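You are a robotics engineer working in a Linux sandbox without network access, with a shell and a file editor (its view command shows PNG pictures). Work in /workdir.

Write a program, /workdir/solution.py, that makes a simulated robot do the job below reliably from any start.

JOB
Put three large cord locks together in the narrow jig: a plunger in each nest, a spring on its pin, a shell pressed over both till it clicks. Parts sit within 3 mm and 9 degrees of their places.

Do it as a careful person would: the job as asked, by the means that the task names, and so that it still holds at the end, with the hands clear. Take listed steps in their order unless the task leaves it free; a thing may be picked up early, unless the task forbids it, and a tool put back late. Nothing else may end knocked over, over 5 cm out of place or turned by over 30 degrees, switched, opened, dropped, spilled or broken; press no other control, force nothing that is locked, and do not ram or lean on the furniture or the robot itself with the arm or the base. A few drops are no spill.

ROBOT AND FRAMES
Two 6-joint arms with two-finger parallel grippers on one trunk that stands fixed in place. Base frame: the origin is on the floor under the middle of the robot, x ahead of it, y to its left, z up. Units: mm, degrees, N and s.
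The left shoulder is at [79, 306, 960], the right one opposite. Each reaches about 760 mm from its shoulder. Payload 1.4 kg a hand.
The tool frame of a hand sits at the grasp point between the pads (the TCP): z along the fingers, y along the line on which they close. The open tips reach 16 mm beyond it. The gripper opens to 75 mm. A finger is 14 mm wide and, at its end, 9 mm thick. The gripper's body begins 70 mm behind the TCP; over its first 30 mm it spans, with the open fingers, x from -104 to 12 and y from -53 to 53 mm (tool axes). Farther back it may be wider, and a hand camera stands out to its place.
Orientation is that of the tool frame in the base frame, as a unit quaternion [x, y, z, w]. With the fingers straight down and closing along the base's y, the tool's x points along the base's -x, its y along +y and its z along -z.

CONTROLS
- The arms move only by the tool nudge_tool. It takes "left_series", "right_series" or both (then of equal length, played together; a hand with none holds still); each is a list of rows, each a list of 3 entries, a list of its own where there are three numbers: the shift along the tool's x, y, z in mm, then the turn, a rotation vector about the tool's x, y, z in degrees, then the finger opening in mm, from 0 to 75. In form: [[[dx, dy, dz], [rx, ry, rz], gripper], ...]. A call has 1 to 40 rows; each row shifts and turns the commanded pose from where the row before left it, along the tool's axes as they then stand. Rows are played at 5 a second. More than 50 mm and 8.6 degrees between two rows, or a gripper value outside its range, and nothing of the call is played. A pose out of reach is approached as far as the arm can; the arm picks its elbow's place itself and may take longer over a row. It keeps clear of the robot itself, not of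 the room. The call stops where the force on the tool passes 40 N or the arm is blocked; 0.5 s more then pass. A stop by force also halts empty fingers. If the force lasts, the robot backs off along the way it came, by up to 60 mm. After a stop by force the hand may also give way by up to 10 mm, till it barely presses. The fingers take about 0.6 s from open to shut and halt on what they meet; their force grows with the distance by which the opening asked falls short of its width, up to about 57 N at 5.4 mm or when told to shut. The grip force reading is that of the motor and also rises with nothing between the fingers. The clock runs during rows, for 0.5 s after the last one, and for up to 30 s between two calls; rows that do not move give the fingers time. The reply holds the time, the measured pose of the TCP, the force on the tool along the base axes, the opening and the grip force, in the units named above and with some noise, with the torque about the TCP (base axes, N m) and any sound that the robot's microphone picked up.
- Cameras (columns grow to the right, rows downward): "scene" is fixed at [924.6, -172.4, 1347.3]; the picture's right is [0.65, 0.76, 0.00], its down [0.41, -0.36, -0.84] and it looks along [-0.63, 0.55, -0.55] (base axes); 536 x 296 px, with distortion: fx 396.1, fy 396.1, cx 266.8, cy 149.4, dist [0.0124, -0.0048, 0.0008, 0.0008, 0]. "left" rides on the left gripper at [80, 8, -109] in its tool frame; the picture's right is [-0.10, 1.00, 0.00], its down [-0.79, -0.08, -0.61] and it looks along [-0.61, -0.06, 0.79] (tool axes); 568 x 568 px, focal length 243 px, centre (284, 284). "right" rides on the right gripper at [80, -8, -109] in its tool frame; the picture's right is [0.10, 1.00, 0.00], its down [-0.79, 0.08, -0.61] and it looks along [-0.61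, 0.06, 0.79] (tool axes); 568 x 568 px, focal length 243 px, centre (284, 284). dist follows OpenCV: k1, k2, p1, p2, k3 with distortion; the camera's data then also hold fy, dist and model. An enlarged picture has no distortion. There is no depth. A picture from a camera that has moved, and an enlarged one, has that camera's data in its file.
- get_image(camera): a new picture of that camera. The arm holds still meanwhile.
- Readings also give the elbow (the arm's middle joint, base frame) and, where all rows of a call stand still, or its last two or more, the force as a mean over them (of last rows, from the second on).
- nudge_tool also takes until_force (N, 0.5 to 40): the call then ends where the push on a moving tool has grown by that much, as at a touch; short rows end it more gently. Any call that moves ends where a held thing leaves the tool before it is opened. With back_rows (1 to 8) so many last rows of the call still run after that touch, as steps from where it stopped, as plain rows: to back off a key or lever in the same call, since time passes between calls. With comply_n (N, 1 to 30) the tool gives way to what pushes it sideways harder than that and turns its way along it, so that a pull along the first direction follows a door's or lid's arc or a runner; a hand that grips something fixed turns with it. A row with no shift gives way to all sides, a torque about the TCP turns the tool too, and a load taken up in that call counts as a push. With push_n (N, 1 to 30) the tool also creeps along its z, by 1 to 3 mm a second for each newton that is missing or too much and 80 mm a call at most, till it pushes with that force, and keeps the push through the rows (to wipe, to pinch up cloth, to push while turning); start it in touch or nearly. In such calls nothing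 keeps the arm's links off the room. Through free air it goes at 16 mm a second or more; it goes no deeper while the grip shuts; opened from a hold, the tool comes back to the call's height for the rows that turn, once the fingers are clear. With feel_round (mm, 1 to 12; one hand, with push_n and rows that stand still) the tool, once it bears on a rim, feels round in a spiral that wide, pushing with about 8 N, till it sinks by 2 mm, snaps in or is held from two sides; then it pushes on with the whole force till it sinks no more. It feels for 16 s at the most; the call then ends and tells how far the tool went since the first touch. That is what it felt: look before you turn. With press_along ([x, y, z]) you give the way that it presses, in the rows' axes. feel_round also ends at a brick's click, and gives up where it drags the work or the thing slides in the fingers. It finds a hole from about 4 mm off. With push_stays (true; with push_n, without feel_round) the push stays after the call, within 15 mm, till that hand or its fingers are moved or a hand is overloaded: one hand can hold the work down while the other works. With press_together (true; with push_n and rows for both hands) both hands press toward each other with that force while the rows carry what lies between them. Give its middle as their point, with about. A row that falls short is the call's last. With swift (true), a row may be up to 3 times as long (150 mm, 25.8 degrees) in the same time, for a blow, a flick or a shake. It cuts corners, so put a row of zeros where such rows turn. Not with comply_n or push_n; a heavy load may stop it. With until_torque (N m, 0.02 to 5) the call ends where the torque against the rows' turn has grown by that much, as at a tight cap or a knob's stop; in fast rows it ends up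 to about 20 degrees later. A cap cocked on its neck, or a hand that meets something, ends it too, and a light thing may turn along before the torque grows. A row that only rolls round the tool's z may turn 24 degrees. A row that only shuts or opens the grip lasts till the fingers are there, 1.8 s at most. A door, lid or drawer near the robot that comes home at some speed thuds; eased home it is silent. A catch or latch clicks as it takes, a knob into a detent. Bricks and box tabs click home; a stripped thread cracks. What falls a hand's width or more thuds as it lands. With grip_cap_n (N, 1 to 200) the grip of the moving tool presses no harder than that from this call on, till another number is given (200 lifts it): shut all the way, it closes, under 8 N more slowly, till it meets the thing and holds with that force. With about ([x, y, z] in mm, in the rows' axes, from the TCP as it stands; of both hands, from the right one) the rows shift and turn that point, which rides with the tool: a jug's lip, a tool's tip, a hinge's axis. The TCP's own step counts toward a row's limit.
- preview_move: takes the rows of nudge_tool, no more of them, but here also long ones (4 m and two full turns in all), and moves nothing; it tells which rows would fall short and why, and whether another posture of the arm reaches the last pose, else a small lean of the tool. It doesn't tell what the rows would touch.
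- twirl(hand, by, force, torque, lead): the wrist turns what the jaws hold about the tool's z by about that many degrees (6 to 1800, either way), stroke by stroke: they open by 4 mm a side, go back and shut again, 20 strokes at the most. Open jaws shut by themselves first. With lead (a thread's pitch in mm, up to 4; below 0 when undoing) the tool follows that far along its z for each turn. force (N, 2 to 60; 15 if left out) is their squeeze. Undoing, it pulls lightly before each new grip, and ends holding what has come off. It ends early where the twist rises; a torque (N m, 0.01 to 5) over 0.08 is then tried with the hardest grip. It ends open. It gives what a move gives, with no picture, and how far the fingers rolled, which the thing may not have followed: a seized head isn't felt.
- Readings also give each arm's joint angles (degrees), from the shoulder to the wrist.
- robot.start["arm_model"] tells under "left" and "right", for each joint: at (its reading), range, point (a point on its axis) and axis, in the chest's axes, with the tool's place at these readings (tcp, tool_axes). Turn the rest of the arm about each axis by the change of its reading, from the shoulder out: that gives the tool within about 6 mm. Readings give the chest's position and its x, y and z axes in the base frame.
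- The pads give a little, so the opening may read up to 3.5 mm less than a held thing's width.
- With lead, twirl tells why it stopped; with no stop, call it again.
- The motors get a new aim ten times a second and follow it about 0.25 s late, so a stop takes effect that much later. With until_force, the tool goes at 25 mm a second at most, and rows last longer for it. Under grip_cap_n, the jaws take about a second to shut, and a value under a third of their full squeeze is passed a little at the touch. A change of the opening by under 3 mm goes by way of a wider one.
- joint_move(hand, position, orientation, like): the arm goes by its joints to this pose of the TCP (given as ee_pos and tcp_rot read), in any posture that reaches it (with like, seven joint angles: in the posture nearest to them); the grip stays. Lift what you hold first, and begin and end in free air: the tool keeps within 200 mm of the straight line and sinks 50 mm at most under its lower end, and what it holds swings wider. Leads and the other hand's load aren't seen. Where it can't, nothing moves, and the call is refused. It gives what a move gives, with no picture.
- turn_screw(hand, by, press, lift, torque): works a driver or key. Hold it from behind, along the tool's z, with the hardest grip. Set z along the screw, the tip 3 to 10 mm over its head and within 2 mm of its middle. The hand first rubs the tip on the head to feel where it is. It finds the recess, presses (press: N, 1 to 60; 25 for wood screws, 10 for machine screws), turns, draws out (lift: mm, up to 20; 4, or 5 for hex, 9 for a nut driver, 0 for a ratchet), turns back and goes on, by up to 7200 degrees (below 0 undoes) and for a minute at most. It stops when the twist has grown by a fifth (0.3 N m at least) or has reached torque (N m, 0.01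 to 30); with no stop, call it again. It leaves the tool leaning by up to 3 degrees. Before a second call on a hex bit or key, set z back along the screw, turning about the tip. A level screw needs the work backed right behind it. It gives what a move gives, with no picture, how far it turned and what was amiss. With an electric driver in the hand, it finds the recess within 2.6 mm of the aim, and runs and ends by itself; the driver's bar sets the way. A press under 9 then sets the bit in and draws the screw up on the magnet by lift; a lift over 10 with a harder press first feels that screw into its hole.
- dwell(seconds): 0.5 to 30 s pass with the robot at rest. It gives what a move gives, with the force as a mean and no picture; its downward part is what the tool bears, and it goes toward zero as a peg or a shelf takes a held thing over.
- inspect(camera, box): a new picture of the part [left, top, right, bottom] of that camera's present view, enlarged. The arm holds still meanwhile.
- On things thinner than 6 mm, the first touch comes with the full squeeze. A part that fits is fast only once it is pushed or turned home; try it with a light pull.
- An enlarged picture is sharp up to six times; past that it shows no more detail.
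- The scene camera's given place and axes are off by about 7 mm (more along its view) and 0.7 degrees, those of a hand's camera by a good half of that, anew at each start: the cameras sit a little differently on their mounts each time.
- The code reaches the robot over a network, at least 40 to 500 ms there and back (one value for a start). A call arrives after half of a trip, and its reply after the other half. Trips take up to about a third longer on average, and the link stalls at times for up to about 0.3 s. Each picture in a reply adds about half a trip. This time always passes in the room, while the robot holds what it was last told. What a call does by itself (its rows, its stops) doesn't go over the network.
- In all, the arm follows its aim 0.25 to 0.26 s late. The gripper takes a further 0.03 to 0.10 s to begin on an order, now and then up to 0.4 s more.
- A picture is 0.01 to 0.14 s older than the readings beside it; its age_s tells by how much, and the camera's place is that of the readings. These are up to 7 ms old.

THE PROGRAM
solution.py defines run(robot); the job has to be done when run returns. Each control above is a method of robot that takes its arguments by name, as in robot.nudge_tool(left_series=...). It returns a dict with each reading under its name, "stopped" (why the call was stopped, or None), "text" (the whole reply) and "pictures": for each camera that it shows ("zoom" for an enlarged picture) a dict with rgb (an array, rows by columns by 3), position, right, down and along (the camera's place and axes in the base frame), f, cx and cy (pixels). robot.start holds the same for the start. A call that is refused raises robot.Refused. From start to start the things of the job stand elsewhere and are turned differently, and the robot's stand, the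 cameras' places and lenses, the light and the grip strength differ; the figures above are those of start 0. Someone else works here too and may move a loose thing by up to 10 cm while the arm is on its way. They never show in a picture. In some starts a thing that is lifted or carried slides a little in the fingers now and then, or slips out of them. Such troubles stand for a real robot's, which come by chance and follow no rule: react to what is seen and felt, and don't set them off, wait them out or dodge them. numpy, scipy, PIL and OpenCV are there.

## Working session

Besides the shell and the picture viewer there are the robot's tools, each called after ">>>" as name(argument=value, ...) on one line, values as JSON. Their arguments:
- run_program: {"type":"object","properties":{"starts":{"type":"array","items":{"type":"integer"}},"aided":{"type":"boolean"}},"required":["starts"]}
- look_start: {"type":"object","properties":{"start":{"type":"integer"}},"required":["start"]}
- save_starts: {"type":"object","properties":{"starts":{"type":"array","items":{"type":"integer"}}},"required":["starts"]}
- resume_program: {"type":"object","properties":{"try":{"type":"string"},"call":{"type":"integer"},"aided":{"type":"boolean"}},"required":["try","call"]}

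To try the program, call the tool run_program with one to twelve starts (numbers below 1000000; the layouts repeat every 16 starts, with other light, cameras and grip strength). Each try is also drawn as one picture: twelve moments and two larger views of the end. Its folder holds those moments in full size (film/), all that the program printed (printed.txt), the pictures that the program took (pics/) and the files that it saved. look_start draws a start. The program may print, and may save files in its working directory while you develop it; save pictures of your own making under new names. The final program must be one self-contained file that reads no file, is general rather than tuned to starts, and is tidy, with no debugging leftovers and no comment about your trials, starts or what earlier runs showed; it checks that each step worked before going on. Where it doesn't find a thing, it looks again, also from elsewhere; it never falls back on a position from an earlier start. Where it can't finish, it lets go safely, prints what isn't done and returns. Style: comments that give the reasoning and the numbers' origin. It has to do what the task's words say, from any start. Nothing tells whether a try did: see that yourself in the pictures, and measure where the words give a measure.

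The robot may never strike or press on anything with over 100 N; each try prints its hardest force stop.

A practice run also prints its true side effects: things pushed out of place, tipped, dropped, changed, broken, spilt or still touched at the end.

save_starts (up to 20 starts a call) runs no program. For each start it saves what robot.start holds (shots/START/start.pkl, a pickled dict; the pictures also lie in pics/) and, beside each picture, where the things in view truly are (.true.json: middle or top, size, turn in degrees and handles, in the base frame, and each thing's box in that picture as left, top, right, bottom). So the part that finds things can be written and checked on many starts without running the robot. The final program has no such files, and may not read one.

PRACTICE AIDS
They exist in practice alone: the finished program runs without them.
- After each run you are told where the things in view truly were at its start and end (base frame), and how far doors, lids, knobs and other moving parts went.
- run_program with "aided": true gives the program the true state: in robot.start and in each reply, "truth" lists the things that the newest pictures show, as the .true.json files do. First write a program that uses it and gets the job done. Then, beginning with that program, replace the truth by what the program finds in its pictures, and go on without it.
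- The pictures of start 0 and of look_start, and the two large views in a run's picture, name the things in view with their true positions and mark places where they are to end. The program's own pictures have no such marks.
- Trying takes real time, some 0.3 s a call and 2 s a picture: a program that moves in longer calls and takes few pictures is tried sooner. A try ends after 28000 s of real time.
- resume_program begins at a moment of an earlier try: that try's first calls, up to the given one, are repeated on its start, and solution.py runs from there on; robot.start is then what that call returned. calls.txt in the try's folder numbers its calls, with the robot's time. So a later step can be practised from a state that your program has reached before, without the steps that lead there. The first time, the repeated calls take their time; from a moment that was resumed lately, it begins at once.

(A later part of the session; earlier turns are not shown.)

```bash
cd /workdir/dev; cat p6_arm.py p7_space.py
```

```text
# ----------------------------------------------------------------------------
# Cameras and arms.
# ----------------------------------------------------------------------------
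class Mishap(Exception):
    """A step has not worked: look again and try anew."""


# Half of each joint's backlash, which the readings do not show, and how far its motor lags behind
# its aim through friction. Both are from small moves to and fro in front of the jig.
BACKLASH = np.array([0.145, 0.07, 0.01, 0.02, 0.065, 0.04]) * DEG
FRICTION = np.array([0.05, 0.3, 0.05, 0.55, 0.45, 0.5]) * DEG
# N mm per radian that a joint's motor gives for lagging behind its aim, from presses on the jig.
STIFFNESS = np.array([200, 200, 200, 50, 50, 50]) * 1e3
# A load of so many N is a touch: the force reading's noise is under 1 N.
TOUCH = 3.5
LINK_BALL = np.r_[box(28, 28, 28), 48 * np.eye(3), -48 * np.eye(3)]


class Camera:
    def __init__(self, robot, name, node):
        self.robot, self.name, self.node = robot, name, node
        self.whole = View(robot.start['pictures'][name], node)
        self.blockers = []

    def look(self, point=None, radius=0.0):
        """A new picture, enlarged till it just holds a ball round the point."""
        size = self.whole.size
        zoom = 0 if point is None else min(size.min() / (2 * radius * self.whole.scale(point)), 6)
        if zoom < 1.15:
            return View(self.robot.get_image(camera=self.name)['pictures'][self.name], self.node, self.blockers)
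        half = size / zoom / 2
        middle = np.clip(self.whole.project(point), half, size - half)
        return View(self.enlarged(np.r_[middle - half, middle + half].round()), self.node, self.blockers)

    def enlarged(self, frame):
        return self.robot.inspect(camera=self.name, box=[int(v) for v in frame])['pictures']['zoom']

    def scan(self, points, fineness):
        """Enlarged pictures, joined into one, that show these points at up to so many pixels per mm."""
        size, uv = self.whole.size, self.whole.project(points)
        tile = np.round(size / np.clip(fineness / self.whole.scale(points.mean(0)), 1.5, 6))
        # Neighbours overlap by two pixels, as the whole picture is slightly distorted.
        cells = np.unique((uv - uv.min(0)) // (tile - 2), axis=0)
        corners = np.unique(np.clip(np.floor(uv.min(0)) + cells * (tile - 2), 0, size - tile), axis=0)
        pictures = [self.enlarged(np.r_[corner, corner + tile]) for corner in corners]
        first = pictures[0]
        places = np.round([[first['cx'] - p['cx'], first['cy'] - p['cy']] for p in pictures]).astype(int)
        places -= places.min(0)
        height, width = first['rgb'].shape[:2]
        rgb = np.empty((*(places.max(0)[::-1] + (height, width)), 3), np.uint8)
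        rgb[:] = np.median(np.concatenate([p['rgb'][::8, ::8] for p in pictures]), (0, 1))
        for (u, v), p in zip(places, pictures):
            rgb[v:v + height, u:u + width] = p['rgb']
        return View(dict(first, rgb=rgb, cx=first['cx'] + places[0, 0], cy=first['cy'] + places[0, 1]),
                    self.node, self.blockers)


class ReadingError:
    """Learns how the tool's true pose differs from its reading: a Gaussian process.

    The sizes come from comparing readings with pictures of the jig: most of the error is a
    constant offset of each joint, a little changes with posture, and half a millimetre
    holds only till the arm has moved on by a few centimetres.
    """

    def __init__(self, chain):
        self.chain, self.places, self.infos, self.pulls = chain, [], [], []
        self.solver = None

    def place(self, q, travel):
        T, J = self.chain.forward(q), self.chain.jacobian(q)
        turn_only, frame, tool = J.copy(), np.eye(6), np.kron(np.eye(2), T[:3, :3])
        turn_only[:3], frame[:3, 3:] = 0, -skew(T[:3, 3] - [500, 0, TABLE])
        steady = np.c_[J * 1.6 * DEG, turn_only * 0.5 * DEG, frame @ spread(10, 0.7) ** 0.5,
                       tool @ spread(1.5, 0.15) ** 0.5]
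        return q, travel, steady, np.c_[J * 0.04 * DEG, spread(0.3, 0.02) ** 0.5]

    @staticmethod
    def kernel(a, b):
        (qa, sa, fa, ga), (qb, sb, fb, gb) = ([np.array(v) for v in zip(*p)] for p in (a, b))
        alike = np.exp(-0.5 * ((qa[:, None] - qb[None]) ** 2).sum(2) / (32 * DEG) ** 2)
        recent = np.exp(-np.abs(sa[:, None] - sb[None]) / 30)
        return (np.vstack(fa) @ np.vstack(fb).T + np.kron(alike, spread(0.9, 0.2))
                + np.kron(recent, np.ones((6, 6))) * (np.vstack(ga) @ np.vstack(gb).T))

    def add(self, q, travel, info, pull):
        if self.places and travel - self.places[-1][1] < 0.5:
            self.infos[-1], self.pulls[-1] = self.infos[-1] + info, self.pulls[-1] + pull
        else:
            # The first fixes are wide pictures of the jig and stay; of the rest the oldest go.
            for series, item in ((self.places, self.place(q, travel)), (self.infos, info), (self.pulls, pull)):
                series[:] = series[:8] + series[8:][-50:] + [item]
        self.solver = None

    def predict(self, q, travel):
        here = [self.place(q, travel)]
        prior = self.kernel(here, here)
        if not self.places:
            return np.zeros(6), prior
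        if self.solver is None:
            info = block_diag(*self.infos)
            self.solver = np.linalg.solve(np.eye(len(info)) + info @ self.kernel(self.places, self.places),
                                          np.c_[np.concatenate(self.pulls), info])
        k = self.kernel(here, self.places)
        cov = prior - k @ self.solver[:, 1:] @ k.T
        return k @ self.solver[:, 0], (cov + cov.T) / 2 + spread(0.1, 0.02)


class Arm:
    """One arm. `tool` is the node of its true pose; the camera and the fingers hang on it."""

    def __init__(self, robot, hand):
        self.robot, self.hand, self.chain = robot, hand, Chain(robot.start, hand)
        self.error = ReadingError(self.chain)
        self.read = read_pose(robot.start, hand)
        self.travel, self.way = 0.0, np.ones(6)          # each joint's last sense of turning
        self.width = self.opening = min(robot.start[hand + '_width'], 75)
        self.given_mount = inv(self.read) @ View(robot.start['pictures'][hand]).read
        self.tool = Node(self.read)
        self.body = Node(np.eye(4), hand_shape(self.width), parent=self.tool)
        self.camera = Camera(robot, hand, Node(self.given_mount, parent=self.tool))
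        self.limbs = Node(np.eye(4))
        # The upward force read after a descent in free air, and what the hand now bears beyond it.
        self.friction, self.load, self.bent = 2.5, 0.0, False
        self.sounds = []
        self.sync(self.read)
        # The joint angles round which the present command holds the arm, and their variance (mm2).
        self.rest, self.doubt, self.lead = self.q, 9.0, 0

    def sync(self, reading=None):
        """Learn from any fit of the tool since the last reading, and take a new one."""
        tool, read = self.tool, self.read
        if reading is not None:
            read = self.chain.forward(self.chain.inverse(reading)[0] - self.way * BACKLASH)
        if tool.cov is not tool.prior_cov and not self.bent:
            after, before = np.linalg.inv(tool.cov), np.linalg.inv(tool.prior_cov)
            self.error.add(self.q, self.travel, after - before,
                           after @ gap(tool.local, self.read) - before @ gap(tool.prior, self.read))
        moved = gap(read, self.read)
        self.travel += max(norm(moved[:3]) + 60 * norm(moved[3:]) - 0.4, 0)
        self.read, self.q = read, self.chain.inverse(read)[0]
        self.offset, cov = self.error.predict(self.q, self.travel)
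        # Under a load the arm bends unread, by about 2 mm for 15 N. Nothing is learned from that.
        self.bent = self.load > TOUCH
        tool.reset(nudged(read, self.offset), cov + self.bent * spread(0.13 * self.load, 0.03 * self.load))
        self.limbs.shape = Shape()
        bones = self.chain.skeleton(self.q)
        for a, b in zip(bones, bones[1:]):
            self.limbs.shape.solid(np.r_[a + LINK_BALL, b + LINK_BALL], edges=False)

    def calibrate(self):
        """Find the camera's true place on the hand from how it sees the fingers, open and nearly shut."""
        mount, tool = self.camera.node, self.tool
        mount.reset(self.given_mount, spread(4, 0.5))
        tool.reset(tool.local, None)
        wide = View(self.robot.start['pictures'][self.hand], mount), Node(np.eye(4), finger_shape(self.width),
                                                                         parent=tool)
        fit([wide], blurs=(6, 4, 2, 1), step=3, seek=10)
        self.grip(14)
        close = self.look(self.tool.T[:3, 3], 36), Node(np.eye(4), finger_shape(self.width), parent=tool)
        close[0].blockers = []
        tool.reset(tool.local, None)
        fit([wide, close], blurs=(4, 2, 1, 1), step=3, seek=3)
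        mount.reset(mount.local, None)
        self.sync()

    def look(self, point=None, radius=0.0):
        view = self.camera.look(point, radius)
        self.sync(view.read @ inv(self.given_mount))
        return view

    def joints(self, goal):
        """The joint readings at which the tool truly has this pose."""
        q = self.chain.inverse(nudged(goal, -self.offset))[0]
        far = norm(gap(goal, self.tool.T)[:3])
        return self.chain.inverse(nudged(goal, -self.error.predict(q, self.travel + far)[0]))[0]

    def follow(self, path, touch=False, push=None):
        """Go through joint angles, one a row. With `touch` the hand may come to bear on something.

        A joint that turns back has its friction and backlash taken up at once, so that all start together.
        With `push`, one number a row, the aims lead further by what makes the tool push straight down so hard.
        """
        def aim():
            return self.chain.forward(self.rest + self.way * (FRICTION + BACKLASH) + self.lead)

        last, rows, first, farthest, way = aim(), [], self.rest, self.rest, self.way
        for k, q in enumerate(path):
            self.way = np.where((farthest - q) * self.way > 0.03 * DEG, -self.way, self.way)
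            farthest = np.where((q - farthest) * self.way > 0, q, farthest)
            self.rest = q
            self.lead = 0 if push is None else -push[k] * self.chain.jacobian(q)[2] / STIFFNESS
            step = gap(aim(), last)
            pieces = int(max(norm(step[:3]) / 48, norm(step[3:]) / (8.4 * DEG))) + 1
            for _ in range(pieces):
                new = nudged(last, step / pieces)
                row, last = inv(last) @ new, new
                rows.append([row[:3, 3].tolist(), (rotvec(row[:3, :3]) / DEG).tolist(), self.opening])
        rows.append([[0, 0, 0], [0, 0, 0], self.opening])
        for k in range(0, len(rows), 40):
            reply = self.robot.nudge_tool(**{self.hand + '_series': rows[k:k + 40]})
            self.sounds.append(str(reply.get('heard')))
            self.width, self.force = reply[self.hand + '_width'], np.array(reply[self.hand + '_ft_force'])
            self.load = max(self.force[2] - self.friction, 0) * touch
            self.body.shape = hand_shape(self.width)
            self.sync(read_pose(reply, self.hand))
            if reply['stopped']:
                # After a stop the command is the reading.
                self.rest, self.lead, self.doubt = self.q - self.way * FRICTION, 0, 9.0
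                raise Mishap(f"the {self.hand} arm was stopped: {reply['stopped']}")
        far = norm(self.chain.jacobian(self.q)[:3] @ (self.rest - first))
        if far and push is None and not self.bent:
            # The arm sticks at random within 0.5 mm of where the command holds it: average that out.
            self.doubt += 0.15 ** 2 + (0.03 * far) ** 2 + 0.5 ** 2 * (self.way != way)[:4].any()
            gain = self.doubt / (self.doubt + 0.5 ** 2)
            self.rest = self.rest + (self.q - self.rest) * [gain, gain, gain, gain, 1, 1]
            self.doubt *= 1 - gain

    def line(self, start, end, pace):
        """Joint angles that take the tool straight from one set to another, `pace` mm a row."""
        a, b = self.chain.forward(start), self.chain.forward(end)
        step = gap(b, a)
        count = int(max(norm(step[:3]) / pace, norm(step[3:]) / (6 * DEG))) + 1
        return list(self.chain.inverse(np.array([nudged(a, step * (k + 1) / count) for k in range(count)]))[0])

    def gentle(self, goal):
        """Joint angles for a pose. The last two joints are sticky: the others make up for small turns of them."""
        q = self.joints(goal)
        J, spared = self.chain.jacobian(q)[:3], (q - self.rest) * (np.arange(6) > 3)
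        spared[np.abs(spared) > 0.5 * DEG] = 0
        return q - spared + np.r_[np.linalg.solve(J[:, :3], J @ spared), 0, 0, 0]

    def descend(self, goal, touch=False):
        """Come straight down on a pose, from 6 mm at least: that is how the arm lands most exactly."""
        height = max(self.tool.T[2, 3] - goal[2, 3] - 2, 6)
        top = self.gentle(shift(0, 0, height) @ goal)
        self.follow([*self.line(self.rest, top, 8), *self.line(top, self.gentle(goal), 3.5)], touch)
        if not touch:
            self.friction += 0.5 * (self.force[2] - self.friction)

    def rise(self, height):
        """Straight up, as far as the arm reaches."""
        steps = np.linspace(0, height, int(height / 4) + 2)[1:]
        path, room = self.chain.inverse(np.array([shift(0, 0, s) @ self.chain.forward(self.rest) for s in steps]))
        self.follow(path[:int(np.cumprod(room > 0).sum())])

    def bear_down(self, start, end):
        """Change the downward push from one force to another, by up to 3 N a row, and hold it briefly."""
        push = np.r_[np.linspace(start, end, int(abs(end - start) / 3) + 2)[1:], end]
        self.follow([self.rest] * len(push), True, push)

    def grip(self, opening):
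        self.opening = float(np.clip(opening, 0, 75))
        self.follow([self.rest] * 3, True)


# ----------------------------------------------------------------------------
# Keeping clear of things.
# ----------------------------------------------------------------------------
def prism(T, x, y, z, pad=0.0):
    """The planes of a box that is carried down to the floor: what clears it may rise straight up."""
    planes = [[1, 0, 0, -x[1]], [-1, 0, 0, x[0]], [0, 1, 0, -y[1]], [0, -1, 0, y[0]], [0, 0, 1, -z[1]]]
    return (np.array(planes) - [0, 0, 0, pad]) @ inv(T)


def prism_round(node, pad=0.0):
    """The upright prism that holds a node's shape, turned like its flattest axis."""
    axes = node.T[:3, :3].T
    frame = pose(rot(Z * heading(axes[np.abs(axes[:, 2]).argmin()])), node.T[:3, 3])
    corners = apply(inv(frame) @ node.T, node.shape.corners)
    return prism(frame, *np.c_[corners.min(0), corners.max(0)], pad)


def outside(planes, points):
    return (np.asarray(points) @ planes[:, :3].T + planes[:, 3]).max(-1)


def leaflet_prism(T, pad):
    planes = [[1, 0, 0, -210], [-1, 0, 0, -210], [0, -0.867, 0.498, -83.7], [0, 0.988, 0.155, -95.3], [0, 0, 1, -265]]
    return (np.array(planes) - [0, 0, 0, pad]) @ inv(T)


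def cluster(points, radii):
    """Balls, with the middle and the radius of one that holds them all."""
    points = np.asarray(points, float)
    middle = (points.min(0) + points.max(0)) / 2
    return points, np.broadcast_to(radii, len(points)), middle, (np.linalg.norm(points - middle, axis=1) + radii).max()


# What a finger touches is stouter than it looks: 14 mm wide and 9 thick at its end, which is rounded.
# Rows: the tool's z, then the finger's least and greatest x and its outer face's distance from the pad.
FINGER_BULK = np.array([(-50, -64, 7.5, 23.5), (-12.8, -30.5, 7, 13), (14, -7, 7, 9.5), (17.4, -4.2, 4.2, 9)])
FINGER_END = FINGER_BULK[-1]


@functools.cache
def hand_balls(width, play=0.0):
    """The hand as clusters of balls, fingertips first, as each finger opens by `play` from a width.

    The eyes guide only the fingertips, so farther back the radii grow by what 1.5 degrees would make.
    """
    groups = []
    for stations in ((17.4, 14, 11.5, 9, 6, 3), (0, -4, -8, -12.8, -18), (-24, -31, -38, -44, -50)):
        points = []
        for z in stations:
            back, front, outer = (np.interp(z, FINGER_BULK[:, 0], column) for column in FINGER_BULK.T[1:])
            sides = width / 2 + np.linspace(0, outer + play, 4)
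            points.append(grid(np.linspace(back, front, 3 if z > 5 else 5), np.r_[sides, -sides], [z]))
        groups.append(np.concatenate(points))
    for x in ((-104, -90, -75), (-60, -46, -32), (-17, -3, 12)):
        groups.append(np.r_[grid(x, np.linspace(-53, 53, 9), [-70]), grid(x[::2], [-53, 0, 53], [-100])])
    return [cluster(p, 0.026 * np.maximum(np.linalg.norm(p - FINGER_TIP * Z, axis=1) - 8, 0)) for p in groups] + [
        cluster([[80, 8, -109], [80, -8, -109], [55, 0, -112], [30, 0, -115]], [21, 21, 17, 17]),
        cluster([[-44, 0, z] for z in (-120, -150, -180)], 46)]


class Space:
    """The room's obstacles as convex prisms. Floors are those that fingertips may come close to."""

    def __init__(self, floors, others):
        self.floors, self.planes = len(floors), np.array([*floors, *others])

    def gaps(self, points):
        """(..., 3) -> (..., obstacle): distance from each, a little low near its edges."""
        return functools.reduce(np.maximum, (points @ p[:, :3].T + p[:, 3] for p in self.planes.transpose(1, 0, 2)))

    def hand(self, tools, clusters, enough=8.0):
        """For tool poses (n, 4, 4): how far the fingertips stay off the floors, and all else off all.

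        Distances beyond `enough` are given as that.
        """
        least = np.full((2, len(tools)), float(enough))
        for k, (points, radii, middle, reach) in enumerate(clusters):
            i, j = np.nonzero(self.gaps(tools[:, :3, :3] @ middle + tools[:, :3, 3]) < reach + enough)
            planes = self.planes[j] @ tools[i]
            gaps = functools.reduce(np.maximum, (p[:, :3] @ points.T + p[:, 3:] for p in planes.transpose(1, 0, 2)))
            np.minimum.at(least, (((j >= self.floors) | (k > 0)).astype(int), i), (gaps - radii).min(1))
        return least

    def links(self, chain, q):
        """How far the forearm and the wrist stay off all, for joint angles (n, 6)."""
        _, elbow, fore, wrist = np.moveaxis(chain.skeleton(q), 1, 0)
        return self.gaps(np.array([elbow, (elbow + fore) / 2, (elbow + 3 * fore) / 4, fore, wrist])).min((0, 2)) - 55


# Out of the way of the other arm and of the scene camera: drawn in, raised and turned outward.
PARKED = {'left': np.array([-50, -10, 95, 78, 90, 0]) * DEG, 'right': np.array([50, -10, 95, 78, 90, 0]) * DEG}


def joint_line(chain, a, b, pace):
    """Joint angles evenly from a to b, so that the tool goes about `pace` mm a row."""
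    far = norm(chain.forward(a)[:3, 3] - chain.forward(b)[:3, 3])
    count = int(max(far / pace, np.abs(b - a).max() / (0.2 * pace * DEG))) + 1
    return a + (b - a) * np.linspace(0, 1, count + 1)[1:, None]


def route(arm, goal, space, load=None, pace=30.0):
    """Joint readings that take the arm to the readings `goal`: up, across and down, as low as is safe."""
    chain = arm.chain
    balls = hand_balls(round(max(arm.width, arm.opening)))
    if load is not None:
        balls = balls + [cluster(apply(load.local, box(*load.kind.half)), 1.0)]

    def raised(q, z):
        T = chain.forward(q)
        rise = max(z - T[2, 3], 0)
        steps = np.linspace(0, rise, int(rise / (0.6 * pace)) + 2)
        path, room = chain.inverse(np.array([shift(0, 0, s) @ T for s in steps]))
        return path[:max(int(np.cumprod(room > 2 * DEG).sum()), 1)]

    def clearance(path):
        tools = np.array([nudged(chain.forward(q), arm.offset) for q in path])
        return min(space.hand(tools, balls, 15).min(), space.links(chain, path).min())

    best = None
    for z in TABLE + np.array([45, 60, 80, 105, 140, 190, 250]):
        up, down = raised(arm.q, z), raised(goal, z)[::-1]
        drawn_in = [np.r_[q[0], PARKED[arm.hand][1:]] for q in (up[-1], down[0])]
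        for stops in [[]] + ([drawn_in[:1], drawn_in[1:], drawn_in] if z > TABLE + 100 else []):
            corners = [up[-1], *stops, down[0]]
            room = min(clearance(np.r_[[a], joint_line(chain, a, b, 10)]) for a, b in zip(corners, corners[1:]))
            # Corners are cut by a few mm on the move, so the arm rests for a row at each.
            across = [q for a, b in zip(corners, corners[1:]) for q in (a, *joint_line(chain, a, b, pace))]
            path = [*up[1:], *across, *down]
            if room >= 12:
                return path
            if best is None or room > best[0]:
                best = room, path
    return best[1] if best[0] > 3 else None
```

```bash
cd /workdir/dev; cat p8_find.py p90_plan.py
```

```text
# ----------------------------------------------------------------------------
# Finding the board and the jig.
# ----------------------------------------------------------------------------
def colours(rgb):
    """Soft masks: the green mat, the brown board and the dark grey of the jig."""
    r, g, b = (cv2.GaussianBlur(rgb.astype(np.float32), (0, 0), 0.7) + 5).transpose(2, 0, 1)
    light = (r + g + b) / 3
    green = np.clip(((g - r) / light - 0.10) / 0.12, 0, 1)
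    brown = np.clip(((r - g) / light - 0.08) / 0.10, 0, 1) * np.clip(((g - b) / light + 0.02) / 0.08, 0, 1)
    grey = (np.clip((0.30 - (np.abs(g - r) + np.abs(g - b)) / light) / 0.12, 0, 1)
            * np.clip((170 - light) / 40, 0, 1))
    return green, brown, grey


def slab_guesses(view, inner, outer, z, half, count):
    """Poses on the table of a rectangle, z high, that has the colour `inner` with `outer` round it."""
    cell, reach = 5.0, 130
    steps = np.arange(-reach, reach + 1) * cell
    guesses, scores = [], []
    size = (2 * np.round(np.array(half) / cell) + 1).astype(int)
    for yaw in np.arange(0, 180, 4) * DEG:
        # Squares round the middle of the arms' common reach, along the rectangle's own axes.
        points = apply(pose(rot(Z * yaw), [450, 0, z]), grid(steps, steps, [0.0])).reshape(len(steps), -1, 3)
        uv = view.project(points)
        a, b = (view.sample(m, uv) * view.inside(uv) for m in (inner, outer))
        within, around = ([cv2.boxFilter(m, -1, tuple(int(n) for n in s[::-1]), normalize=False) for m in (a, b)]
                          for s in (size, size + 6))
        rim = np.prod(size + 6) - np.prod(size)
        score = within[0] / np.prod(size) + (0.5 * (around[1] - within[1]) - (around[0] - within[0])) / rim
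        for i, j in zip(*np.nonzero((score == cv2.dilate(score, np.ones((9, 9)))) & (score > 0.3))):
            guesses.append([*points[i, j, :2], yaw / DEG * 2])
            scores.append(score[i, j])
    if not guesses:
        return []
    guesses = np.array(guesses)
    return [pose(rot(Z * guesses[k, 2] / 2 * DEG), [*guesses[k, :2], 0])
            for k in peaks(guesses, np.array(scores), 30, count)]


def on_level(T, shape, mm=15.0, deg=8.0):
    """A node that is free to slide and turn on the level where it stands."""
    return Node(T, shape, spread([mm, mm, 0.01], [0.01, 0.01, deg]))


def slide_fit(views, body, span, span_deg, others=()):
    """Search round a body's pose on its level with the cameras held still, then fit it."""
    probes = [p for p in (Probe(v, body, others, 2, 3.0) for v in views) if p.n >= 20]
    if not probes:
        return 0.0
    centre = body.T[:3, 3]
    step = max(1.5 / probes[0].view.scale(centre), span / 12)
    moves = grid(*[np.arange(-span, span + 0.1, step)] * 2, np.linspace(-span_deg, span_deg, 13) * DEG)
    R = Rotation.from_rotvec(moves[:, 2:] * Z).as_matrix().transpose(0, 2, 1)
    scores = 0
    for p in probes:
        pick = np.linspace(0, p.n - 1, 120).astype(int)
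        scores = scores + p.view.match((p.points[pick] - centre) @ R + centre + (moves * [1, 1, 0])[:, None],
                                       p.directions[pick] @ R, max(1, round(0.7 * step * p.view.scale(centre))))
    start, results = body.T, []
    pairs = [(p.view.frozen(), body) for p in probes]
    for k in peaks(moves * [1, 1, 100], scores, 2.5 * step, 3):
        body.reset(nudged(start, np.r_[moves[k, :2], 0, 0, 0, moves[k, 2]]), body.prior_cov)
        results.append((mean_support(fit(pairs, others, (2.5, 1.5, 1), 4.0)), body.local))
    support, T = max(results, key=lambda r: r[0])
    body.reset(T, body.prior_cov)
    return support


def find_leaflet(view, jig):
    """The leaflet stands somewhere behind the jig, facing it."""
    found = []
    for x, y in grid([-30, 30], [140, 200, 260]):
        leaflet = on_level(jig @ shift(x, y, 0), LEAFLET, 30, 15)
        found.append((slide_fit([view], leaflet, 36, 24), leaflet))
    return max(found, key=lambda f: f[0])


# ----------------------------------------------------------------------------
# Finding the parts.
# ----------------------------------------------------------------------------
class Part(Node):
    def __init__(self, kind, T, cov, parent=None):
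        super().__init__(T, kind.shape, cov, parent)
        self.kind = kind
        self.nest = None                      # its number, once the part is in its place
        self.doubt = 0.0                      # a cost that lets other parts go first


def lying_spread(kind, R, mm, deg):
    """How a resting part may differ from a guess: only an upright shell can rock, in its own plane."""
    cov = spread([mm, mm, 0.3], [0.5, 0.5, 0.01 if kind is SPRING and abs(R[2, 2]) > 0.5 else deg])
    if kind is SHELL and abs(R[2, 1]) < 0.5:
        cov[3:, 3:] += np.outer(R[:, 1], R[:, 1]) * (6 * DEG) ** 2
    return cov


def whiteness(view):
    """Soft mask of white plastic. The mat is low in red and the board in blue."""
    if 'white' not in view.fields:
        level = cv2.GaussianBlur(view.rgb[..., ::2].min(2).astype(np.float32), (0, 0), 1)
        mat = colours(view.rgb)[0] > 0.5
        usual = np.median(level[mat]) if mat.mean() > 0.03 else 70
        view.fields['white'] = np.clip((level - 1.15 * usual - 15) / 30, 0, 1)
    return view.fields['white']


def coverage(view, part, mask, others):
    """The mean of a mask over the part's visible bulk, and in a band round its outline."""
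    points = apply(part.T, part.shape.corners[:, None] * np.array([0.45, 0.8])[:, None]).reshape(-1, 3)
    points = points[view.inside(view.project(points)) & ~view.blocked(points, others, part)]
    if len(points) < 12:
        return 0.0, 0.0
    hull = cv2.convexHull(view.project(apply(part.T, part.shape.corners)).astype(np.float32))[:, 0]
    band = hull + unit(hull - hull.mean(0)) * 3 * view.scale(part.T[:3, 3])
    return tuple(float(view.sample(mask, p[None]).mean()) for p in (view.project(points), band))


def judge(view, part, others):
    """How well a view bears a part out: as a share, and as mm of edge seen beyond what chance gives.

    The share is None if the view shows too little of the part.
    """
    probe = part.shape.probe(view, part, others, 4, 3.0)
    if probe.n < max(0.3 * probe.whole, 10) or not view.inside(view.project(apply(part.T, part.shape.corners))).all():
        return None, 0.0
    scale = view.scale(part.T[:3, 3])
    if part.kind is SPRING:
        inside, around = coverage(view, part, probe.view.tone[..., 0] / 100, others)
        share = probe.support() * np.clip((inside - around) / 0.45, 0, 1)
    else:
        share = probe.support(max(1.0, 0.17 * scale)) * min(coverage(view, part, whiteness(view), others)[0] / 0.2, 1)
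    return share, (share - 0.55) * probe.n * max(3.0 / scale, 0.25)


def guess_poses(view, pixel, kind):
    """Slide a kind's outline round a pixel in all its resting poses: the best (score, turn, pixel)."""
    eye, spot = view.cam.T[:3, 3], view.on_level(pixel, TABLE + 12)
    reach = max(0.8 * kind.half.max(), 9) * view.scale(spot)
    step = max(reach / 13, 1.5)
    shifts, guesses = grid(*[np.arange(-reach, reach, step)] * 2), []
    for rest, span in kind.rests:
        yaws, scores, middles = np.arange(0, span, 12 * DEG), [], []
        for yaw in yaws:
            T = pose(rot(Z * yaw) @ rest, spot)
            points, directions, _ = kind.shape.samples(apply(inv(T), eye), kind.half.max() / 6)
            points = apply(T, points)
            uv = view.project(points)
            across = unit(view.project(points + directions @ T[:3, :3].T) - uv)[:, ::-1] * [1, -1]
            seen = view.wires(T) if kind is SPRING else view
            score = seen.agreement(uv + shifts[:, None], across, max(round(0.7 * step), 1))
            scores.append(score.max())
            middles.append(pixel + shifts[score.argmax()])
        guesses += [(scores[k], rot(Z * yaws[k]) @ rest, middles[k])
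                    for k in peaks(yaws[:, None], np.array(scores), 30 * DEG, 4 if span > 4 else 2)]
    return [g for g in guesses if g[0] > 0.65 * max(g[0] for g in guesses)]


def identify(views, pixel, kinds, levels, others):
    """The part of these kinds that best explains the views round a pixel of the first, or None.

    levels(point, margin) gives the heights of the surfaces that a part may stand on near a point.
    """
    view, best, most = views[0], None, -5.0
    spot = view.on_level(pixel, TABLE + 12)
    blurs = np.array([1.2, 0.7, 0.4]) * np.clip(view.scale(spot), 2.5, 4)
    guesses = [(kind, *guess) for kind in kinds for guess in guess_poses(view, pixel, kind)]
    for kind, score, R, middle in guesses:
        for level in levels(spot, 18) if score > 0.5 * max(g[1] for g in guesses) else ():
            T = pose(R, view.on_level(middle, level + kind.height(R)))
            if level not in levels(T[:3, 3], 3):
                continue
            part = Part(kind, T, lying_spread(kind, R, 3, 10))
            pairs = [(v, part) for v in views]
            restore = remember(n for n in free_nodes(pairs) if n is not part)
            fit(pairs, others, blurs, 3.0)
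            shares, lengths = zip(*(judge(v, part, others) for v in views))
            restore()
            # Most parts stand upright: it takes 6 mm more of edge to believe otherwise.
            evidence = sum(lengths) - 6 * (R[2, 2] < 0.5)
            if (shares[0] or 0) > 0.66 and evidence > most:
                best, most, part.doubt = part, evidence, 12 * max(0.9 - shares[0], 0)
                part.share = shares
    return best


def find_parts(view, allowed, levels, known, furniture):
    """The parts in a view beside the known ones. allowed(points) tells where on the table they may be."""
    view, found = view.frozen(), []
    scale = view.scale(view.on_level(view.size / 2, TABLE))
    white = cv2.morphologyEx(whiteness(view), cv2.MORPH_OPEN, round_kernel(2 * scale))
    wiry = view.ripple(round_kernel(0.9 * scale)) * (1 - cv2.dilate(white, round_kernel(1.5 * scale)))
    for mask, size, kinds in ((white, 4, (PLUNGER, SHELL)), (wiry, 2, (SPRING,))):
        mask = cv2.GaussianBlur(mask, (0, 0), size * scale)
        pixels = np.argwhere(mask[::3, ::3] > 0.3)[:, ::-1] * 3
        spots = view.on_level(pixels, TABLE + 1)
        keep = allowed(spots)
        keep[keep] = ~view.blocked(spots[keep])
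        pixels = pixels[keep]

        def unexplained(part):
            hull = cv2.convexHull(view.project(apply(part.T, part.shape.corners)).astype(np.float32))
            return np.array([cv2.pointPolygonTest(hull, p, True) < -2.5 * scale for p in pixels.tolist()], bool)

        for part in (*known, *found):
            pixels = pixels[unexplained(part)]
        for _ in range(30):
            if not len(pixels):
                break
            pixel = pixels[mask[pixels[:, 1], pixels[:, 0]].argmax()]
            part = identify([view], pixel, kinds, levels, [*furniture, *known, *found])
            pixels = pixels[np.linalg.norm(pixels - pixel, axis=1) > 3.5 * size * scale]
            # What is mostly hidden behind another part may only have borrowed that one's edges.
            if part and allowed(part.T[None, :3, 3])[0] and not any(
                    p.shape.hides(apply(inv(p.T) @ part.T, part.shape.corners), apply(inv(p.T), view.cam.T[:3, 3]),
                                  1.0).mean() > 0.5 or norm(part.T[:3, 3] - p.T[:3, 3]) < 7 for p in (*known, *found)):
                found.append(part)
                pixels = pixels[unexplained(part)]
            elif DEBUG: DEBUG.append(pixel)
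    return found

DEBUG = []

# ----------------------------------------------------------------------------
# Choosing grasps.
# ----------------------------------------------------------------------------
PLAY = 3.0                                    # between each open finger and the part, as a rule
REGRASP = 4.0                                 # the cost of setting a part down on the way
BARE_HAND = hand_shape(10)


@functools.cache
def grasps(kind):
    """All the clean ways to hold a kind: the tool's poses in the part's frame, the widths, and costs."""
    found, thin = [], X if kind is SPRING else Y
    for axis, aim, cost in kind.grips:
        for turn in np.arange(0, 360, 3) * DEG:
            along = rot(axis * turn) @ (X if axis[2] else Z)
            R = np.c_[np.cross(axis, along), axis, along]
            width = 2 * kind.half @ np.abs(axis)
            found.append((pose(R, aim - along * (FINGER_TIP - kind.bite)), width, cost))
            # A part that lies flat is taken with a corner of the pads, which just touches the table.
            down = thin * np.sign(along @ thin)
            if along @ down > 0.5 and abs(axis @ thin) < 0.5:
                corner = np.array([np.clip(40 * R[:, 0] @ down, -5.5, 5.5), 0, FINGER_TIP])
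                lowest = max(down @ R @ [x, 0, z] for z, *sides, _ in FINGER_BULK[-2:] for x in sides)
                depth = kind.half @ np.abs(thin) - 0.1
                origin = aim - R @ (corner * [0.5, 0, 1] - 0.8 * depth * Z)
                found.append((pose(R, origin + down * (depth - lowest - origin @ down)), width, cost + 0.6))
    return tuple(np.array(column) for column in zip(*found))


def ramp(value, free, worst, cost, give=0.0):
    """No cost at `free`, growing to `cost` at `worst`, and not allowed beyond, but for a share `give`."""
    share = np.maximum((value - free) / (worst - free), 0)
    return np.where(share > 1 + give, np.inf, cost * share ** 2)


def tool_costs(arm, tools, widths, space, eye, give=0.0, play=PLAY):
    """What it costs an arm to work with its tool at each of these poses, which lie close together."""
    costs = ramp(np.abs(tools[:, 2, 1]), 0.12, 0.6, 20) + ramp(tools[:, 2, 2], -0.75, -0.3, 2, give)
    point = (tools @ [0, 0, FINGER_TIP, 1]).mean(0)[:3]
    # A typical posture tells how the readings will be off there.
    out = unit((point - arm.chain.points[0]) * [1, 1, 0])
    typical = arm.chain.inverse(pose(np.c_[-out, np.cross(Z, out), -Z] @ rot(-0.4 * Y), point))[0]
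    offset = arm.error.predict(typical, arm.travel + 100)[0]
    live = np.nonzero(costs < np.inf)[0]
    for rise in (40, 0):
        read = tools[live]
        read[:, :3, :3] = rot(-offset[3:]) @ read[:, :3, :3]
        read[:, :3, 3] += rise * Z - offset[:3]
        q, room = arm.chain.inverse(read)
        # With the elbow bent by less than 30 degrees the force reading runs wild.
        costs[live] += ramp(room / DEG, 15, 3, 1.5, give) + ramp(q[:, 2] / DEG, 50, 30, 1.5, give)
        keep = costs[live] < np.inf
        live, q = live[keep], q[keep]
    if len(live):
        tools, widths = tools[live], np.broadcast_to(widths, len(costs))[live]
        extra = ramp(space.links(arm.chain, q), 30, 5, 3, give)
        for width in np.unique(widths):
            floor, rest = space.hand(tools[widths == width], hand_balls(width, play))
            extra[widths == width] += ramp(floor, 1.5, -0.4, 0.7, 4 * give) + ramp(rest, 7, 0.5, 4, give)
        # The hand's camera sees best from 55 degrees off the plumb line. The scene camera should
        # see the fingertips too, and from another side.
        sight = tools[:, :3, :3] @ unit([80, 0, -125])
        toward = unit(eye - point)
        extra += ((np.arccos(sight[:, 2]) / DEG - 52) / 35) ** 2 + 6 * np.maximum(sight @ toward - 0.75, 0)
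        eyes = ((eye - tools[:, :3, 3])[:, None] @ tools[:, :3, :3])[:, 0]
        bones = arm.chain.skeleton(q)[:, 1:] - point
        bones = np.concatenate([bones, (bones[:, 1:] + bones[:, :-1]) / 2], 1)
        extra += 2.0 * (BARE_HAND.hides(eyes, np.array([0, 0, FINGER_TIP + 4]), 1.0)
                        | (np.linalg.norm(np.cross(bones, toward), axis=2).min(1) < 60))
        costs[live] += extra
    return costs


def grasp_costs(arm, kind, T, space, eye, give=0.0):
    """For each clean grasp of a part at T: what it costs this arm, and the best tool pose for it."""
    keys, widths, plain = grasps(kind)
    twins = T @ kind.twins
    if kind is SPRING:
        # It is never held by its lower end.
        twins = twins[twins[:, 2, 2] > -0.5]
    tools = twins[:, None] @ keys
    costs = tool_costs(arm, tools.reshape(-1, 4, 4), np.tile(widths, len(twins)), space, eye, give)
    costs = costs.reshape(len(twins), -1) + plain
    return costs.min(0), tools[costs.argmin(0), np.arange(len(keys))]


def pinches(part, count=24000):
    """Rough ways to take a part that lies too awkwardly for a clean one: clean grasps, askew at random.

    The closing pads square the part up, or at least hold it well enough to bring it into the open.
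    Returns the tool's poses, the widths to clear, the clean grasps that they come from, and costs.
    """
    kind, random = part.kind, np.random.default_rng(0)
    keys, widths, plain = grasps(kind)
    clean = (part.T @ kind.twins)[:, None] @ keys
    twin, key = np.nonzero((np.abs(clean[..., 2, 1]) < 0.15) & (clean[..., 2, 2] < -0.3))
    chosen = random.integers(len(key), size=count)
    clean, key = clean[twin, key][chosen], key[chosen]
    lean, yaw, slide, lift = random.uniform(-1, 1, (4, count)) * [[0.55], [0.8], [0.5 * kind.half[0]], [3]]
    lean *= random.random(count) < 0.6
    level = unit(np.cross(clean[:, :3, 1], Z))
    R = (Rotation.from_rotvec(yaw[:, None] * Z) * Rotation.from_rotvec(lean[:, None] * level)).as_matrix()
    tools = clean.copy()
    tools[:, :3, :3] = R @ clean[:, :3, :3]
    tools[:, :3, 3] += ((clean - tools)[:, :3, 2] * (FINGER_TIP - 3) + slide[:, None] * level
                        + np.maximum(lift, 0)[:, None] * Z)
    # Centre the fingers on the part, and see how much of it comes between the pads.
    corners = part.shape.corners
    bulk = np.concatenate([corners * [a, 1, b] if kind is not SPRING else corners * [1, 1, a * (2 * b - 1)]
                           for a in (0.2, 0.5, 0.75, 1) for b in (0.2, 0.6, 1)])
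    bulk = apply(part.T, bulk[random.choice(len(bulk), 300)])
    local = (bulk - tools[:, None, :3, 3]) @ tools[:, :3, :3]
    low, high = local[..., 1].min(1), local[..., 1].max(1)
    tools[:, :3, 3] += tools[:, :3, 1] * ((low + high) / 2)[:, None]
    between = (np.abs(local[..., 0]) < 5) & (local[..., 2] < FINGER_TIP - 1)
    caught = np.where(between, local[..., 1], -99).max(1) - np.where(between, local[..., 1], 99).min(1)
    good = (caught > 0.9 * widths[key]) & (between.mean(1) > 0.04)
    # Pads that meet a broad side askew may not square it up.
    costs = plain[key] + (yaw ** 2 + lean ** 2) * (6 + widths[key] / 2) + 0.4 * np.maximum(lift, 0) + (
        slide / kind.half[0]) ** 2 * 4
    return tools[good], np.ceil(high - low)[good], clean[good], widths[key][good], costs[good]


class Grasp:
    """How an arm is to take a part. `grip` is the tool's pose in the part's frame.

    The fingers must clear `span` by `play`. Shut, they stand `width` apart along `axis` of the part.
    """

    def __init__(self, cost, arm, part, tool, width, span=None, clean=None, play=PLAY):
        self.cost, self.arm, self.part, self.width, self.play = cost, arm, part, width, play
        self.grip, self.span = inv(part.T) @ tool, span or width
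        self.axis = part.T[:3, :3].T @ (tool if clean is None else clean)[:3, 1]
        self.rough = clean is not None


class Planner:
    """Plans how to bring a part of a kind to a nest, if need be by way of free spots on the mat."""

    def __init__(self, bench, kind, nest):
        self.bench, self.kind, self.nest, self.eye = bench, kind, nest, bench.scene.node.T[:3, 3]
        self.last = self.costs(self.seat(), bench.space(nest=nest))
        if self.last.min() == np.inf:
            self.last = self.costs(self.seat(), bench.space(nest=nest), 0.15)

    def seat(self):
        return shift(0, 0, self.kind.drop) @ self.bench.seat(self.kind, self.nest)

    def costs(self, T, space, give=0.0):
        return np.concatenate([grasp_costs(arm, self.kind, T, space, self.eye, give)[0] for arm in self.bench.arms])

    def detours(self):
        """The stops, what each grasp costs at each, and what is left to do from each."""
        space, stops, table = self.bench.space(), [], []
        for spot in self.bench.free_spots():
            for rest, span in self.kind.rests:
                for yaw in np.arange(0, span, 22.5 * DEG):
                    stops.append(pose(rot(Z * yaw) @ rest, spot + Z * self.kind.height(rest)))
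                    table.append(self.costs(stops[-1], space) + (rest[2, 2] < 0.5))
        table = np.array(table).reshape(-1, len(self.last))
        left = (table + self.last).min(1) + REGRASP
        holding = (table + left[:, None]).min(0, initial=np.inf)
        return stops, table, np.minimum(left, (table + holding).min(1) + REGRASP)

    def grasp(self, parts, grudge):
        """The best way to take one of the parts, or None. grudge(arm, part, tools) gives further costs."""
        firsts = []
        for part in parts:
            space = self.bench.space(without=[part])
            for k, arm in enumerate(self.bench.arms):
                costs, tools = grasp_costs(arm, self.kind, part.T, space, self.eye)
                firsts.append((k, part, costs + part.doubt + grudge(arm, part, tools), tools))

        def best(onward):
            totals = np.array([costs + onward.reshape(2, -1)[k] for k, _, costs, _ in firsts])
            row, key = np.unravel_index(totals.argmin(), totals.shape)
            k, part, _, tools = firsts[row]
            return Grasp(totals[row, key], self.bench.arms[k], part, tools[key], grasps(self.kind)[1][key])

        found = best(self.last)
        if found.cost >= 2 * REGRASP + self.last.min():
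            _, table, left = self.detours
            found = best(np.minimum(self.last, (table + left[:, None]).min(0, initial=np.inf)))
        if found.cost > 6 * REGRASP + self.last.min():
            found = min([found, *(self.pinch(part, grudge) for part in parts)], key=lambda g: g.cost)
        return found if found.cost < np.inf else None

    def pinch(self, part, grudge):
        """The best rough way to take a part. Two more carries are reckoned to follow it."""
        space, options = self.bench.space(without=[part]), []
        tools, spans, clean, widths, plain = pinches(part)
        for arm in self.bench.arms:
            for play, cost in ((PLAY, 0), (1.5, 3)):
                costs = plain + cost + grudge(arm, part, tools) + tool_costs(arm, tools, spans, space, self.eye, 0.1, play)
                k = costs.argmin()
                options.append(Grasp(costs[k] + part.doubt + 4 * REGRASP + self.last.min(), arm, part, tools[k],
                                     widths[k], spans[k], clean[k], play))
        return min(options, key=lambda g: g.cost)

    def target(self, arm, part, seat_cost):
        """Where to put a part as it is now held: its pose there, and whether that is its place in the nest."""
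        def best(T, space):
            twins = T @ part.kind.twins
            if part.kind is SPRING:
                # Its own ends are alike, but the fingers must be at the upper one.
                twins = twins[twins[:, 2, 2] * (inv(part.local) @ [0, 0, FINGER_TIP - 3, 1])[2] > -0.5]
            costs = tool_costs(arm, twins @ inv(part.local), round(arm.width + 1), space, self.eye, 0.2)
            return costs.min(), twins[costs.argmin()]

        cost, T = best(self.seat(), self.bench.space(nest=self.nest))
        found = cost + seat_cost, shift(0, 0, -self.kind.drop) @ T, True
        if found[0] >= 2 * REGRASP + self.last.min():
            space, (stops, _, left) = self.bench.space(), self.detours
            for stop, onward in zip(stops, np.minimum(left, 60)):
                if onward < found[0] and space.gaps(stop[:3, 3])[1:].min() > 25:
                    cost, T = best(stop, space)
                    found = min(found, (cost + onward + (abs(T[2, 2]) < 0.5), T, False), key=lambda f: f[0])
        if found[0] == np.inf:
            raise Mishap(f'no place was found to put the {part.kind.name}')
        return found[1:]


def best_order(bench):
    """The leaflet's order, unless a finished lock would then stand in the hand's way."""
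    eye = bench.scene.node.T[:3, 3]

    @functools.cache
    def cost(kind, nest, done):
        placed = [Part(k, bench.seat(k, n), None) for k, n in done]
        for part, (_, n) in zip(placed, done):
            part.nest = n
        space = bench.space(without=bench.parts, nest=nest, extra=placed)
        T = shift(0, 0, kind.drop) @ bench.seat(kind, nest)
        return min(40, *(grasp_costs(arm, kind, T, space, eye)[0].min() for arm in bench.arms))

    def total(order):
        return sum(cost(kind, nest, frozenset(order[:k])) for k, (kind, nest) in enumerate(order))

    leaflet = [(kind, 0) for kind in KINDS] + [(kind, nest) for kind in KINDS for nest in (1, 2)]
    other = min(([(kind, nest) for nest in nests for kind in KINDS] for nests in ((0, 1, 2), (2, 1, 0))), key=total)
    return other if total(other) < total(leaflet) - 2 else leaflet
```

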